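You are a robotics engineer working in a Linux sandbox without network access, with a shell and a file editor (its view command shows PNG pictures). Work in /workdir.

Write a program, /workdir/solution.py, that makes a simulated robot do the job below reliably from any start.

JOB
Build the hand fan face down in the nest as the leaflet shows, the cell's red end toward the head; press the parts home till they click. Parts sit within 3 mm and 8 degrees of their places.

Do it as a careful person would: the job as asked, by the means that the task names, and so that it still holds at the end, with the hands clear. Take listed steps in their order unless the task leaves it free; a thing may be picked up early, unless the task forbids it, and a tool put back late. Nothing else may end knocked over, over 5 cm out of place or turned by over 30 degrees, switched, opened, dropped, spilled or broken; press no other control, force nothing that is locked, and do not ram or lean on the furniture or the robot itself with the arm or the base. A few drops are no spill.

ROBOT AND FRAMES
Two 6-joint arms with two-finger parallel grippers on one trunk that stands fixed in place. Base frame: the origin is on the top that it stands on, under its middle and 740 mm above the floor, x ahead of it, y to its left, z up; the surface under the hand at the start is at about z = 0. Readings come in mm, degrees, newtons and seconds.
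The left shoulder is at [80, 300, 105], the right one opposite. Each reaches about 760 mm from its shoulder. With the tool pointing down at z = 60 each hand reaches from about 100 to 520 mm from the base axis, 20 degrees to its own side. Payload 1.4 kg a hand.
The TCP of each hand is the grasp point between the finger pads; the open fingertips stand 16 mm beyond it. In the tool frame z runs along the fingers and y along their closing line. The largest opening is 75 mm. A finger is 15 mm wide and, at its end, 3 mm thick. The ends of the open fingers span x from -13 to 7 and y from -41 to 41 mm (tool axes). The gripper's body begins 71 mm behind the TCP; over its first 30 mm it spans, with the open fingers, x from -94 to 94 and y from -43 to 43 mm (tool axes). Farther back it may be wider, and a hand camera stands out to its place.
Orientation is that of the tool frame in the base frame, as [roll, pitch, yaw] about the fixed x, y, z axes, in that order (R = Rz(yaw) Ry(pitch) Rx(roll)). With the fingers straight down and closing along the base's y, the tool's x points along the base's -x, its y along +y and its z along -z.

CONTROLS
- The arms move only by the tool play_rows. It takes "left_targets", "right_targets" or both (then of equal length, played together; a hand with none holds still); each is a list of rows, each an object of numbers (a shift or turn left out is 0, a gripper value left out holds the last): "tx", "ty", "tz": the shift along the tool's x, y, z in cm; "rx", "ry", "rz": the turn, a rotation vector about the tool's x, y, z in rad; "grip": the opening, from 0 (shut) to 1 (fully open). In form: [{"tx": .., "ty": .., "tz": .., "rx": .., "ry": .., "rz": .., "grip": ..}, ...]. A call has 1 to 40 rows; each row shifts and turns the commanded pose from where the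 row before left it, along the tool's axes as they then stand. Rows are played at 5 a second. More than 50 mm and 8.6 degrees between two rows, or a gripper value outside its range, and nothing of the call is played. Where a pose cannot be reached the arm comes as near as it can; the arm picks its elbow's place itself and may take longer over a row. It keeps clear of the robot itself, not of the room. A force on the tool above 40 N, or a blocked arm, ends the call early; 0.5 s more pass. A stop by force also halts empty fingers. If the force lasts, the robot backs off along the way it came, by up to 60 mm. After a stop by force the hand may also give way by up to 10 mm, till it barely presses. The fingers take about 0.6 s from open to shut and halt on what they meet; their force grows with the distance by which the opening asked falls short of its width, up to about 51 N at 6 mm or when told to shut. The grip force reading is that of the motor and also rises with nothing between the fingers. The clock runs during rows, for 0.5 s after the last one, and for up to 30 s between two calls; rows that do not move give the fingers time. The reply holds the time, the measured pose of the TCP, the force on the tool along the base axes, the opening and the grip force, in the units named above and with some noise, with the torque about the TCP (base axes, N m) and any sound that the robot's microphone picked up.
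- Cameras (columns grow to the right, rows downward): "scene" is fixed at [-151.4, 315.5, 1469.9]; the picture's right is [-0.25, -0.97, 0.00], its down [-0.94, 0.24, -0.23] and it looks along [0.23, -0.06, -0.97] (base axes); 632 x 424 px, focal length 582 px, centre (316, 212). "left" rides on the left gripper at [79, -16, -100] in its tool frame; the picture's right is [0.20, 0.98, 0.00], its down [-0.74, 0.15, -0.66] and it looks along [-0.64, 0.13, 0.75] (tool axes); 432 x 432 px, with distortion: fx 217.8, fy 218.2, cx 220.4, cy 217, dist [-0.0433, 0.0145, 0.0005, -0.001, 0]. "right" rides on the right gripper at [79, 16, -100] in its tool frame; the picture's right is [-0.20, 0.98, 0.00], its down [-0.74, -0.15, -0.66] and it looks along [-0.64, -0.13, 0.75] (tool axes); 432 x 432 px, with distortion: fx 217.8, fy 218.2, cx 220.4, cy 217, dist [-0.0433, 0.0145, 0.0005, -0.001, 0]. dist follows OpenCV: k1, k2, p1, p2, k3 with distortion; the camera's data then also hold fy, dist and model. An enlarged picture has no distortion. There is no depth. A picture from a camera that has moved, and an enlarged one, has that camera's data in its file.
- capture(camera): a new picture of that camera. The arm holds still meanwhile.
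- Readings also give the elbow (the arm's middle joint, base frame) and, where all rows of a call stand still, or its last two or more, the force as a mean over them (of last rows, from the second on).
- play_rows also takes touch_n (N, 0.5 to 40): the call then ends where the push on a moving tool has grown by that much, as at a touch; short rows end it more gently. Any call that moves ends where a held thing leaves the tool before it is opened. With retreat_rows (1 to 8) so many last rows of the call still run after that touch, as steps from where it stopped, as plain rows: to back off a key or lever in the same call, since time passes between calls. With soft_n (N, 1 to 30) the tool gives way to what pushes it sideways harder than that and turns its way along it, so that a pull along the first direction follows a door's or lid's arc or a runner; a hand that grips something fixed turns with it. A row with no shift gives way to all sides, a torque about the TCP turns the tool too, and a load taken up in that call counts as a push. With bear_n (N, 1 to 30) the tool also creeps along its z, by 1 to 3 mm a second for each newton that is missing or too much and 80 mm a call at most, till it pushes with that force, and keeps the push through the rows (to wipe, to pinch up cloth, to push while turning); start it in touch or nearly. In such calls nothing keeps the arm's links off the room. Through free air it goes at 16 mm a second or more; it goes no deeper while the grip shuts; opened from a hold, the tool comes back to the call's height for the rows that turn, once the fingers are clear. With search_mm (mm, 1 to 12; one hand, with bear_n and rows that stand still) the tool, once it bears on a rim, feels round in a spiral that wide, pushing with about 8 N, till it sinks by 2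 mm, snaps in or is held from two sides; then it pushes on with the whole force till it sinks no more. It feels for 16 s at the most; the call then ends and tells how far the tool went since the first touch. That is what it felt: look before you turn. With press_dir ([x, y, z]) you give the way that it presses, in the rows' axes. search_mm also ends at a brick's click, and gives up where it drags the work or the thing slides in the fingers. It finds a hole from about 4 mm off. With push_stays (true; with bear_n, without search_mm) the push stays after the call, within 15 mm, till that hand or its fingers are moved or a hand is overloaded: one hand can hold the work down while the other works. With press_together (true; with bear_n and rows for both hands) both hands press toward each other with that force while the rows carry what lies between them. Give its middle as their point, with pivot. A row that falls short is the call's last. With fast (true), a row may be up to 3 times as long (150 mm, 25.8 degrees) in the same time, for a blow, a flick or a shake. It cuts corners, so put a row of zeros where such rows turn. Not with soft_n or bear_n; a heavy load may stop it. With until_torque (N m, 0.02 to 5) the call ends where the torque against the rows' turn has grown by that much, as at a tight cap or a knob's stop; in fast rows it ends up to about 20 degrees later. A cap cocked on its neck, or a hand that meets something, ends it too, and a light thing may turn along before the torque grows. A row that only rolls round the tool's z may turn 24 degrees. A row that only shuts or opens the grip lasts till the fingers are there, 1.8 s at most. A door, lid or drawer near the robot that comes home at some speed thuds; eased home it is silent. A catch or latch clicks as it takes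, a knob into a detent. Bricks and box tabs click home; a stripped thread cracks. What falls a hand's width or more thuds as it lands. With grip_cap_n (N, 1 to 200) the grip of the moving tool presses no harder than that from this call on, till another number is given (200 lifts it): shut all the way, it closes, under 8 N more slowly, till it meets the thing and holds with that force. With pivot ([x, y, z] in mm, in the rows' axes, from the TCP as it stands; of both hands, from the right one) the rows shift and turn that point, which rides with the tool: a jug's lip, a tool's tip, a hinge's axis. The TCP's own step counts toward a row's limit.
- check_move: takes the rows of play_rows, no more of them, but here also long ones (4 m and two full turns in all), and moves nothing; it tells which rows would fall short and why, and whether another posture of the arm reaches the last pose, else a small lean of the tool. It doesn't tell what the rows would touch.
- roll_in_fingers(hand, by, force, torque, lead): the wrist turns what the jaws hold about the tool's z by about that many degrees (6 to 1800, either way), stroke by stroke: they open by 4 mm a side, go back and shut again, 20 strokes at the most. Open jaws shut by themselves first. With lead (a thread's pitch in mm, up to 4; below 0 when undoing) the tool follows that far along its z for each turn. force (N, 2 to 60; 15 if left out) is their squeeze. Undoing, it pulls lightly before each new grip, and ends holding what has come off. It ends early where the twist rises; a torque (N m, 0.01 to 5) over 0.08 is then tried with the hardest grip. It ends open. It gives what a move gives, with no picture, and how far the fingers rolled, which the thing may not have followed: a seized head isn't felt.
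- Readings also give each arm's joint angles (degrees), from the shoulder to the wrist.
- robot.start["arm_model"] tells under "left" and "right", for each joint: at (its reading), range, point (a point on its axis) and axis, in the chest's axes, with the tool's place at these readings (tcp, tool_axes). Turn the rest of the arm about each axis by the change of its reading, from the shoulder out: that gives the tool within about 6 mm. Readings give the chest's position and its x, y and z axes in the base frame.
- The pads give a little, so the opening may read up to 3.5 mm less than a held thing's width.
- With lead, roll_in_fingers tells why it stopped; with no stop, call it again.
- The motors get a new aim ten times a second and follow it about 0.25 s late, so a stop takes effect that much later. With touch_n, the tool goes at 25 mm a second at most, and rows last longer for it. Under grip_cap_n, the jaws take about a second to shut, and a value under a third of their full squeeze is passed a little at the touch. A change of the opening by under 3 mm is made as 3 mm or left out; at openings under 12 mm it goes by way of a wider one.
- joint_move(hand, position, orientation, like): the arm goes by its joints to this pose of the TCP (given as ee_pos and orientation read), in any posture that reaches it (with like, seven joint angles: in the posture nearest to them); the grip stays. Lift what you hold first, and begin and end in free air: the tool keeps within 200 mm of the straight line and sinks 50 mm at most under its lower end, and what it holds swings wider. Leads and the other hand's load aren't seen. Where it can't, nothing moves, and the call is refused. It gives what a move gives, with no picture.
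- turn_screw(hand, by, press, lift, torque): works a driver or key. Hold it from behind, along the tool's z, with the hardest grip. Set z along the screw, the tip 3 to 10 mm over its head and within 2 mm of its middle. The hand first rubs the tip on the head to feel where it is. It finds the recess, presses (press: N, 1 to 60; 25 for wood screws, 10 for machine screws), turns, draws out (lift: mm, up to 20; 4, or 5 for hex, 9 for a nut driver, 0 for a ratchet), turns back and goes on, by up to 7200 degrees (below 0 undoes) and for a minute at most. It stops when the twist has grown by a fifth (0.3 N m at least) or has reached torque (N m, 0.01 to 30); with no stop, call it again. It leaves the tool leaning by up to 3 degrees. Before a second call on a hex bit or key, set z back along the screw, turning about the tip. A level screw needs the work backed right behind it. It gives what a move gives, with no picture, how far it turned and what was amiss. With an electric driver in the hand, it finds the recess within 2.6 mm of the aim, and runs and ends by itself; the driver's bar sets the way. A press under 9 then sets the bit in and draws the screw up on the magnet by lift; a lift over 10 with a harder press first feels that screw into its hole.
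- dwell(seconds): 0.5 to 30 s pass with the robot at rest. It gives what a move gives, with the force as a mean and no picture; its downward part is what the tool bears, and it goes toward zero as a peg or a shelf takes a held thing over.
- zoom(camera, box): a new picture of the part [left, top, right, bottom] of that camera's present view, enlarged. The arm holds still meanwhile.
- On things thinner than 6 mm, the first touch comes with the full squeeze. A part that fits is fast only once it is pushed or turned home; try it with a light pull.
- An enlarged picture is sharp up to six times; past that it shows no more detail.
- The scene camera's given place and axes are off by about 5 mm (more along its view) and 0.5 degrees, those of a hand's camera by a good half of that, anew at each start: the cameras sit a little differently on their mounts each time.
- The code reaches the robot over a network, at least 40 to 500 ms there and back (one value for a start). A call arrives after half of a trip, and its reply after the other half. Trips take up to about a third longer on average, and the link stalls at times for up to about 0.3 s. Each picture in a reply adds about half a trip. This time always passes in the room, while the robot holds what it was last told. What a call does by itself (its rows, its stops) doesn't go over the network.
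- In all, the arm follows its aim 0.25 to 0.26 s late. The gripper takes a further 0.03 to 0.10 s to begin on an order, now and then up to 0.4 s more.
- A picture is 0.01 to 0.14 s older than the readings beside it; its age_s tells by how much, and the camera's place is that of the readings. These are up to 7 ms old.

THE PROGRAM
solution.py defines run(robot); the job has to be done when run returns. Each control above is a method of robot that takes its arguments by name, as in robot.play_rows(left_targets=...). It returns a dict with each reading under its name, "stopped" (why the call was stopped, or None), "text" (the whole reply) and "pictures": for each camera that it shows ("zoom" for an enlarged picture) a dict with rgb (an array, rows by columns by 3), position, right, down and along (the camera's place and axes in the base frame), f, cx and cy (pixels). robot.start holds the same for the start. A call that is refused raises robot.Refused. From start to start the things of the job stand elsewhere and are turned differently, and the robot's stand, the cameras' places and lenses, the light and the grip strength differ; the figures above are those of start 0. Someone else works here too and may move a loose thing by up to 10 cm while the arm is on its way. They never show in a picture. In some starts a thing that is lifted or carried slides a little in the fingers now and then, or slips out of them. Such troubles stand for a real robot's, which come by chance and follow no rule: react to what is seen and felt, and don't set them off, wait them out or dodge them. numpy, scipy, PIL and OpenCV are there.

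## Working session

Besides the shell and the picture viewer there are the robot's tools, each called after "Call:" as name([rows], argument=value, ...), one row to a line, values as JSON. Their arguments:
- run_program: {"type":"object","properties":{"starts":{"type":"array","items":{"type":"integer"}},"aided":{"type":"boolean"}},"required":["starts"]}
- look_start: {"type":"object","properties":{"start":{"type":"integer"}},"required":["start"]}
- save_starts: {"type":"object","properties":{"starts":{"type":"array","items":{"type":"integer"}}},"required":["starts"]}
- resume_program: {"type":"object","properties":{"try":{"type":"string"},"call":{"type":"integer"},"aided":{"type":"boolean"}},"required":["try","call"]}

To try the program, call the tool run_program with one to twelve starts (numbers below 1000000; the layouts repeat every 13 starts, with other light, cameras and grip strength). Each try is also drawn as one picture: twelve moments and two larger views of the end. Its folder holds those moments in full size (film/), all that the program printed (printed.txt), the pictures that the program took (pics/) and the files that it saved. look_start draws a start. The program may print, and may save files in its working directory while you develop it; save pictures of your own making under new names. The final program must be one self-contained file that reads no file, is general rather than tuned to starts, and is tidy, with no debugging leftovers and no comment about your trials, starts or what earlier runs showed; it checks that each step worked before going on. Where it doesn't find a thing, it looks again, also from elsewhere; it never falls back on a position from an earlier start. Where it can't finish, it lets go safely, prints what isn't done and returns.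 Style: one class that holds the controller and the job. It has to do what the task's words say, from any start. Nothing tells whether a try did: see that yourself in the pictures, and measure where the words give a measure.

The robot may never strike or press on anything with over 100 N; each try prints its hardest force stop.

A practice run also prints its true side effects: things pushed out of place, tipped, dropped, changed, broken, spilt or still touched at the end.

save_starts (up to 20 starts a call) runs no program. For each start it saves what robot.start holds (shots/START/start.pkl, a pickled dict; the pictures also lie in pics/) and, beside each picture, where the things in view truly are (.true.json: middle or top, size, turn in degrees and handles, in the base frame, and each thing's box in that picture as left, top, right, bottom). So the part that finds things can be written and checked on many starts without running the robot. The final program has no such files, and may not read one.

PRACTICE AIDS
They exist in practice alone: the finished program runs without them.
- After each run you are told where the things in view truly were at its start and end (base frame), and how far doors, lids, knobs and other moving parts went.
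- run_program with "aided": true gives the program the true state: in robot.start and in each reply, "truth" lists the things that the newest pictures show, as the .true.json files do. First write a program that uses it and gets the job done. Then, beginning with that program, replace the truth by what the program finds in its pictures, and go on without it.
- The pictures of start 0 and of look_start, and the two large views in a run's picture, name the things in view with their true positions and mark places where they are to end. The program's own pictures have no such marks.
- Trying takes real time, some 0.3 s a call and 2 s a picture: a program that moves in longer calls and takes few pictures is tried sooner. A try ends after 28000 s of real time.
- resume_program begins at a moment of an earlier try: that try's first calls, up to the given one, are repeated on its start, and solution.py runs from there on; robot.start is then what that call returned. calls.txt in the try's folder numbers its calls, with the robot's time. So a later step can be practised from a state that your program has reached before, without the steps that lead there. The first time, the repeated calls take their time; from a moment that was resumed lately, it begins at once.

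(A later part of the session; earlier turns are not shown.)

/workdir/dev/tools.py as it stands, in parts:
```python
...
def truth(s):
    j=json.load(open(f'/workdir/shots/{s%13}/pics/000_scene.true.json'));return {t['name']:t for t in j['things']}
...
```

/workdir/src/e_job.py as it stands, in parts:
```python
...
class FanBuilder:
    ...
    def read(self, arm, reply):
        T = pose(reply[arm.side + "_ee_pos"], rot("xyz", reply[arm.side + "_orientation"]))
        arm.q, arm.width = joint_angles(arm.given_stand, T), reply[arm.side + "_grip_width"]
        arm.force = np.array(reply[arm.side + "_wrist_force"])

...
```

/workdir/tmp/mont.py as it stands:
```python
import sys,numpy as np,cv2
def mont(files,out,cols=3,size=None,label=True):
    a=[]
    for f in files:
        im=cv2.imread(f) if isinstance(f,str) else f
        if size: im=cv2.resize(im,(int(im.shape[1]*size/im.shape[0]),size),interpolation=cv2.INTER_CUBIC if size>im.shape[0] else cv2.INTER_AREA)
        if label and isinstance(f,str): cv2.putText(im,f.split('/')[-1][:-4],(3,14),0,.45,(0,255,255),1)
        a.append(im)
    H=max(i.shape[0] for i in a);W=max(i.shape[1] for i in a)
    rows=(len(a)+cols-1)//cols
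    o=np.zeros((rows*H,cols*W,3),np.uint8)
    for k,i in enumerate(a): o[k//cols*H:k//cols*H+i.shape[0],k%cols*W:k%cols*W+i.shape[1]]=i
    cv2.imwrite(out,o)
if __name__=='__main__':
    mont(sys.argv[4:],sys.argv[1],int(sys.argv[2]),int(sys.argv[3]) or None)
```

View /workdir/tmp/a.png

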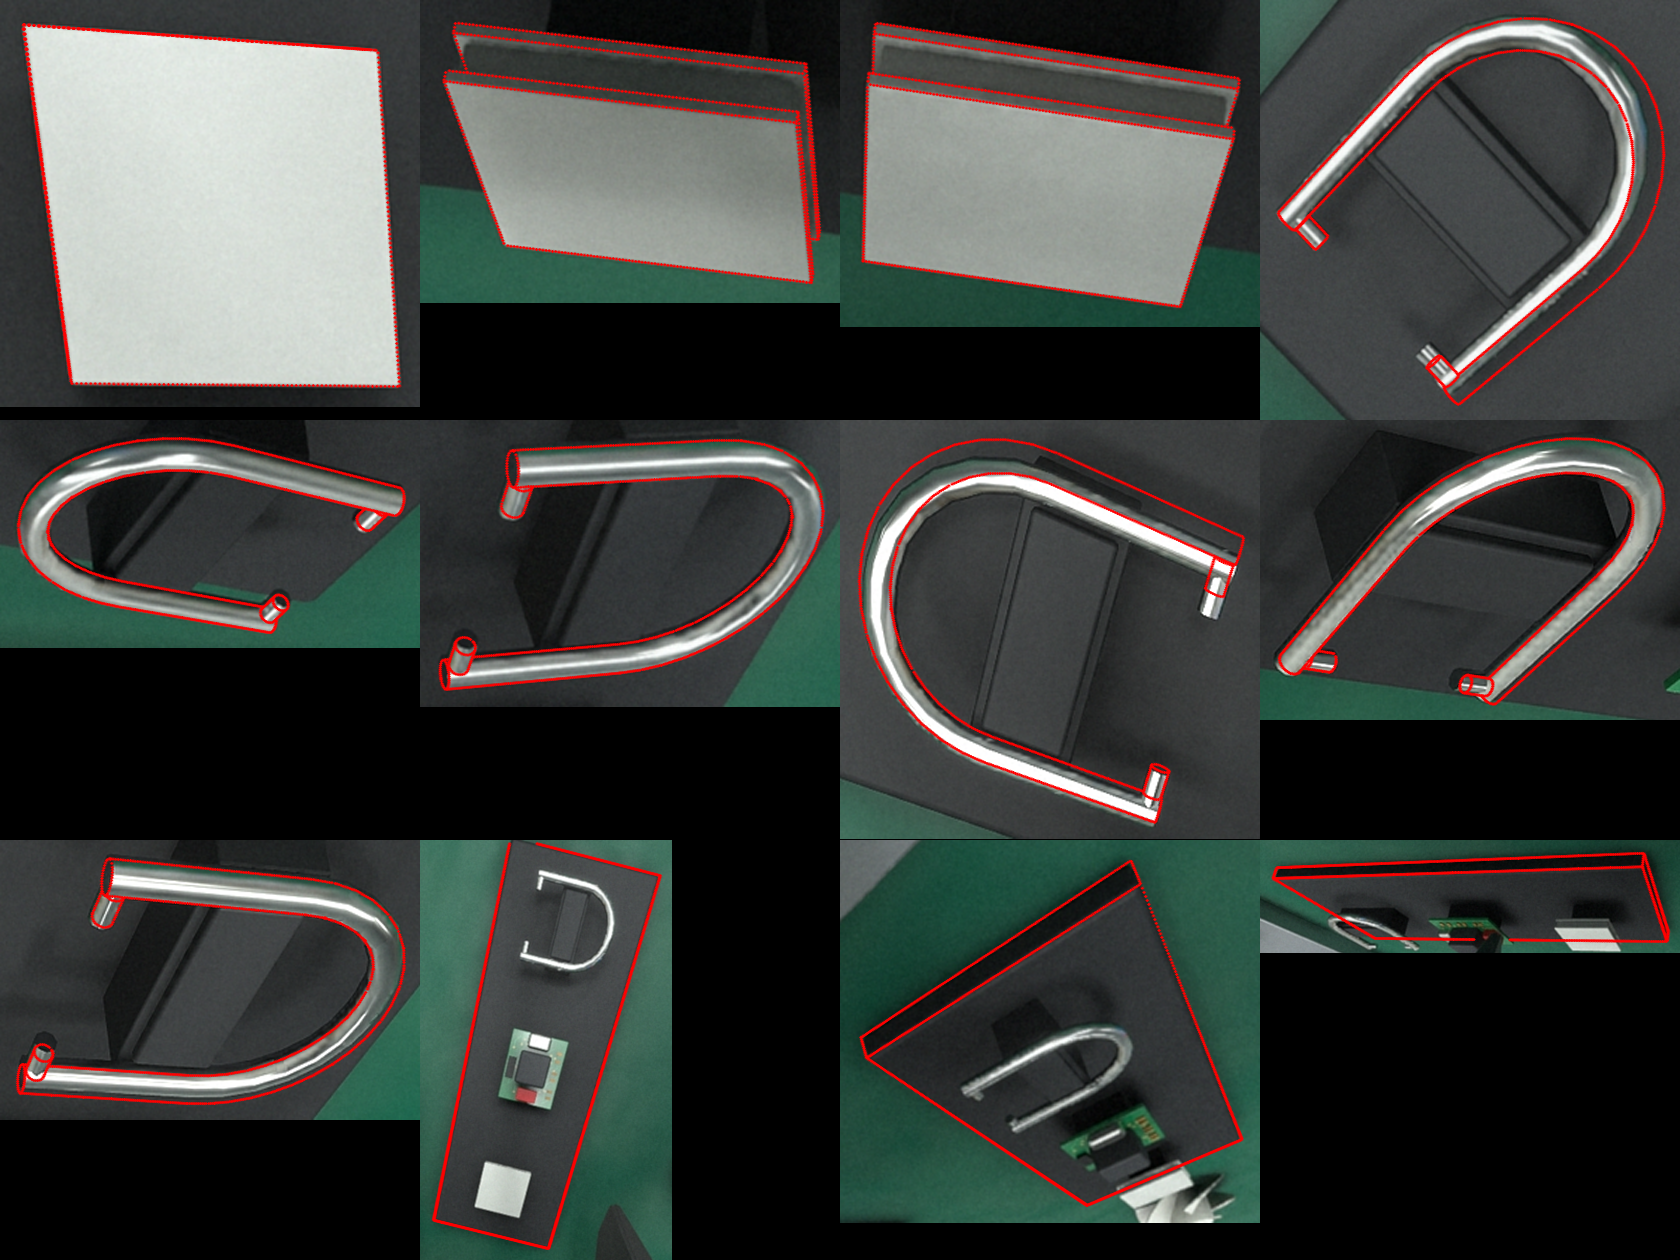

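```bash
cd /workdir
python3 tmp/mont.py tmp/a.png 4 432 runs/016_start8/my/sweep_*.png
```

```text
(no output)
```

View /workdir/tmp/a.png

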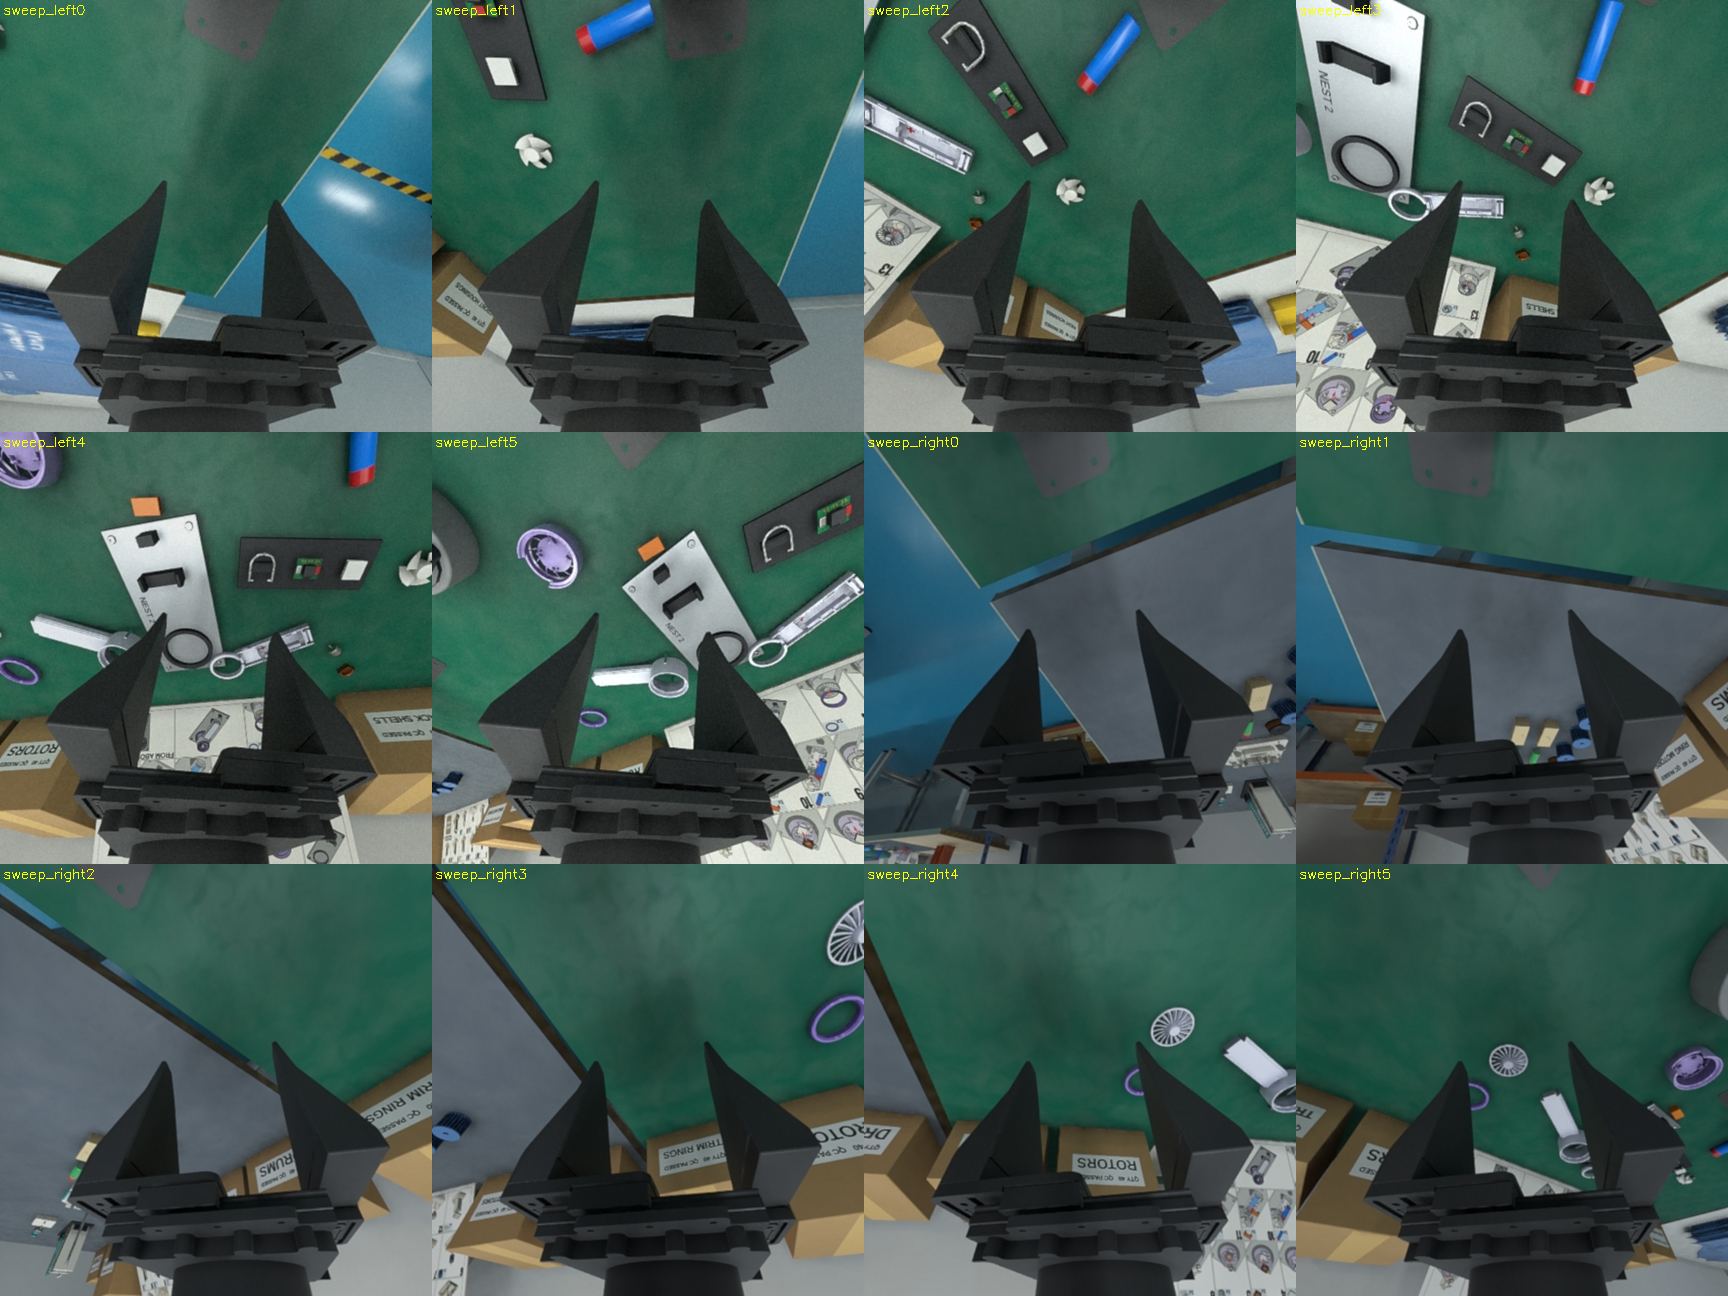

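```bash
cd /workdir; python3 - <<'E'
exec(open('dev/tools.py').read())
S={'front housing':'housing','ceramic cooler tile':'tile','round grille':'grille','copper heat sink':'sink','small motor':'motor','small rotor':'rotor','bare frame':'frame','driver board':'board','banded cell':'cell','cell clamp':'clamp','wire loop':'loop','open back shell':'shell','trim ring':'ring','parts pallet':'pallet'}
for s in range(13):
    t=truth(s);print(s,' '.join(f"{S[n]}({v['centre'][0]:.0f},{v['centre'][1]:.0f}{',t%d'%v['tilt'] if v['tilt'] and S[n] not in('shell',) else ''})" for n,v in t.items() if n in S and S[n] not in('tile','board','loop')))
print(set(n for s in range(13) for n in truth(s))-set(S))
for n in S:
    v=next(truth(s)[n] for s in range(13) if n in truth(s));print(n,v['size'],v['foot_top_z'])
E
python3 tmp/mont.py tmp/b.png 4 474 $(for s in 1 2 3 4 5 6 7 8 9 10 11 12; do echo shots/$s/pics/000_scene.png; done)
```

```text
0 housing(170,53) grille(347,-78) sink(240,85) motor(113,460,t90) rotor(300,564) frame(156,598) cell(186,-61) clamp(383,266) shell(348,109) ring(9,130) pallet(204,374)
1 housing(273,90) grille(126,-474) sink(19,-120) motor(401,-26,t90) rotor(121,194) frame(264,-62) cell(403,-300) clamp(205,-106) shell(324,-346) ring(236,-511)
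2 housing(341,389) grille(252,92) sink(318,485) motor(343,288,t90) rotor(380,551) frame(132,525) cell(128,80) clamp(212,-17) shell(352,11) ring(352,-136) pallet(210,342)
3 housing(244,163) grille(261,-462) sink(221,91) motor(30,94,t90) rotor(94,150) frame(365,14) cell(380,-218) clamp(237,-306) shell(363,-361) ring(122,-544)
4 housing(407,360) grille(244,-67) sink(362,254) motor(183,139,t90) rotor(375,161) frame(169,447) cell(353,-254) clamp(406,-132) shell(385,-4) ring(84,-76) pallet(269,209)
5 housing(280,80) grille(188,36) sink(375,290) motor(396,190,t90) rotor(316,284) frame(407,482) cell(249,261) clamp(35,129) shell(425,-9) ring(118,-157) pallet(280,406)
6 housing(52,450) grille(96,81) sink(397,285) rotor(192,500) frame(237,26) clamp(119,-80) shell(400,26) ring(253,-127) pallet(278,363)
7 housing(421,240) grille(195,95) sink(307,85) motor(84,151,t90) frame(362,401) cell(25,151) clamp(229,-147) shell(392,49) ring(277,-28) pallet(202,393)
8 housing(97,91) grille(255,-115) sink(421,420) motor(368,389,t90) frame(357,277,t1) clamp(155,180) shell(296,45) ring(345,-123) pallet(237,335)
9 housing(352,278) grille(221,40) sink(407,182) motor(219,499,t90) rotor(408,501) frame(139,141,t1) cell(113,-36) clamp(124,58) shell(412,51) ring(210,-102) pallet(225,336)
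10 housing(118,449) grille(103,-86) sink(367,259) rotor(138,228) frame(327,497) cell(446,93) clamp(270,64) shell(350,8) ring(300,-186) pallet(222,305)
11 housing(439,216) grille(135,9) sink(246,263) motor(120,234,t90) rotor(280,344) frame(382,417) cell(332,264) clamp(211,-151) shell(389,43) ring(139,114) pallet(187,377)
12 housing(267,520) grille(187,65) sink(430,269) motor(89,179,t90) rotor(164,248) frame(318,348) cell(281,75) clamp(397,204) shell(391,53) pallet(191,376)
{'hand fan leaflet', 'carton of trim rings', 'carton of front housings', 'carton of rotors', 'carton of back shells'}
front housing [59.0, 59.0, 26.0] [0.0, 26.0]
ceramic cooler tile [20.0, 20.0, 4.0] [14.0, 18.0]
round grille [54.0, 54.0, 13.0] [0.0, 13.0]
copper heat sink [20.0, 20.0, 9.0] [0.0, 9.0]
small motor [15.0, 15.0, 21.0] [0.0, 15.0]
small rotor [39.0, 39.0, 17.0] [0.0, 17.0]
bare frame [54.0, 157.0, 17.0] [0.0, 17.0]
driver board [26.0, 22.0, 10.0] [14.0, 24.0]
banded cell [18.0, 65.0, 18.0] [0.0, 18.0]
cell clamp [25.0, 14.0, 12.0] [0.0, 12.0]
wire loop [31.0, 33.0, 4.0] [13.0, 18.0]
open back shell [62.0, 160.0, 45.0] [-14.0, 49.0]
trim ring [59.0, 59.0, 11.0] [0.0, 11.0]
parts pallet [150.0, 56.0, 16.0] [0.0, 16.0]
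```

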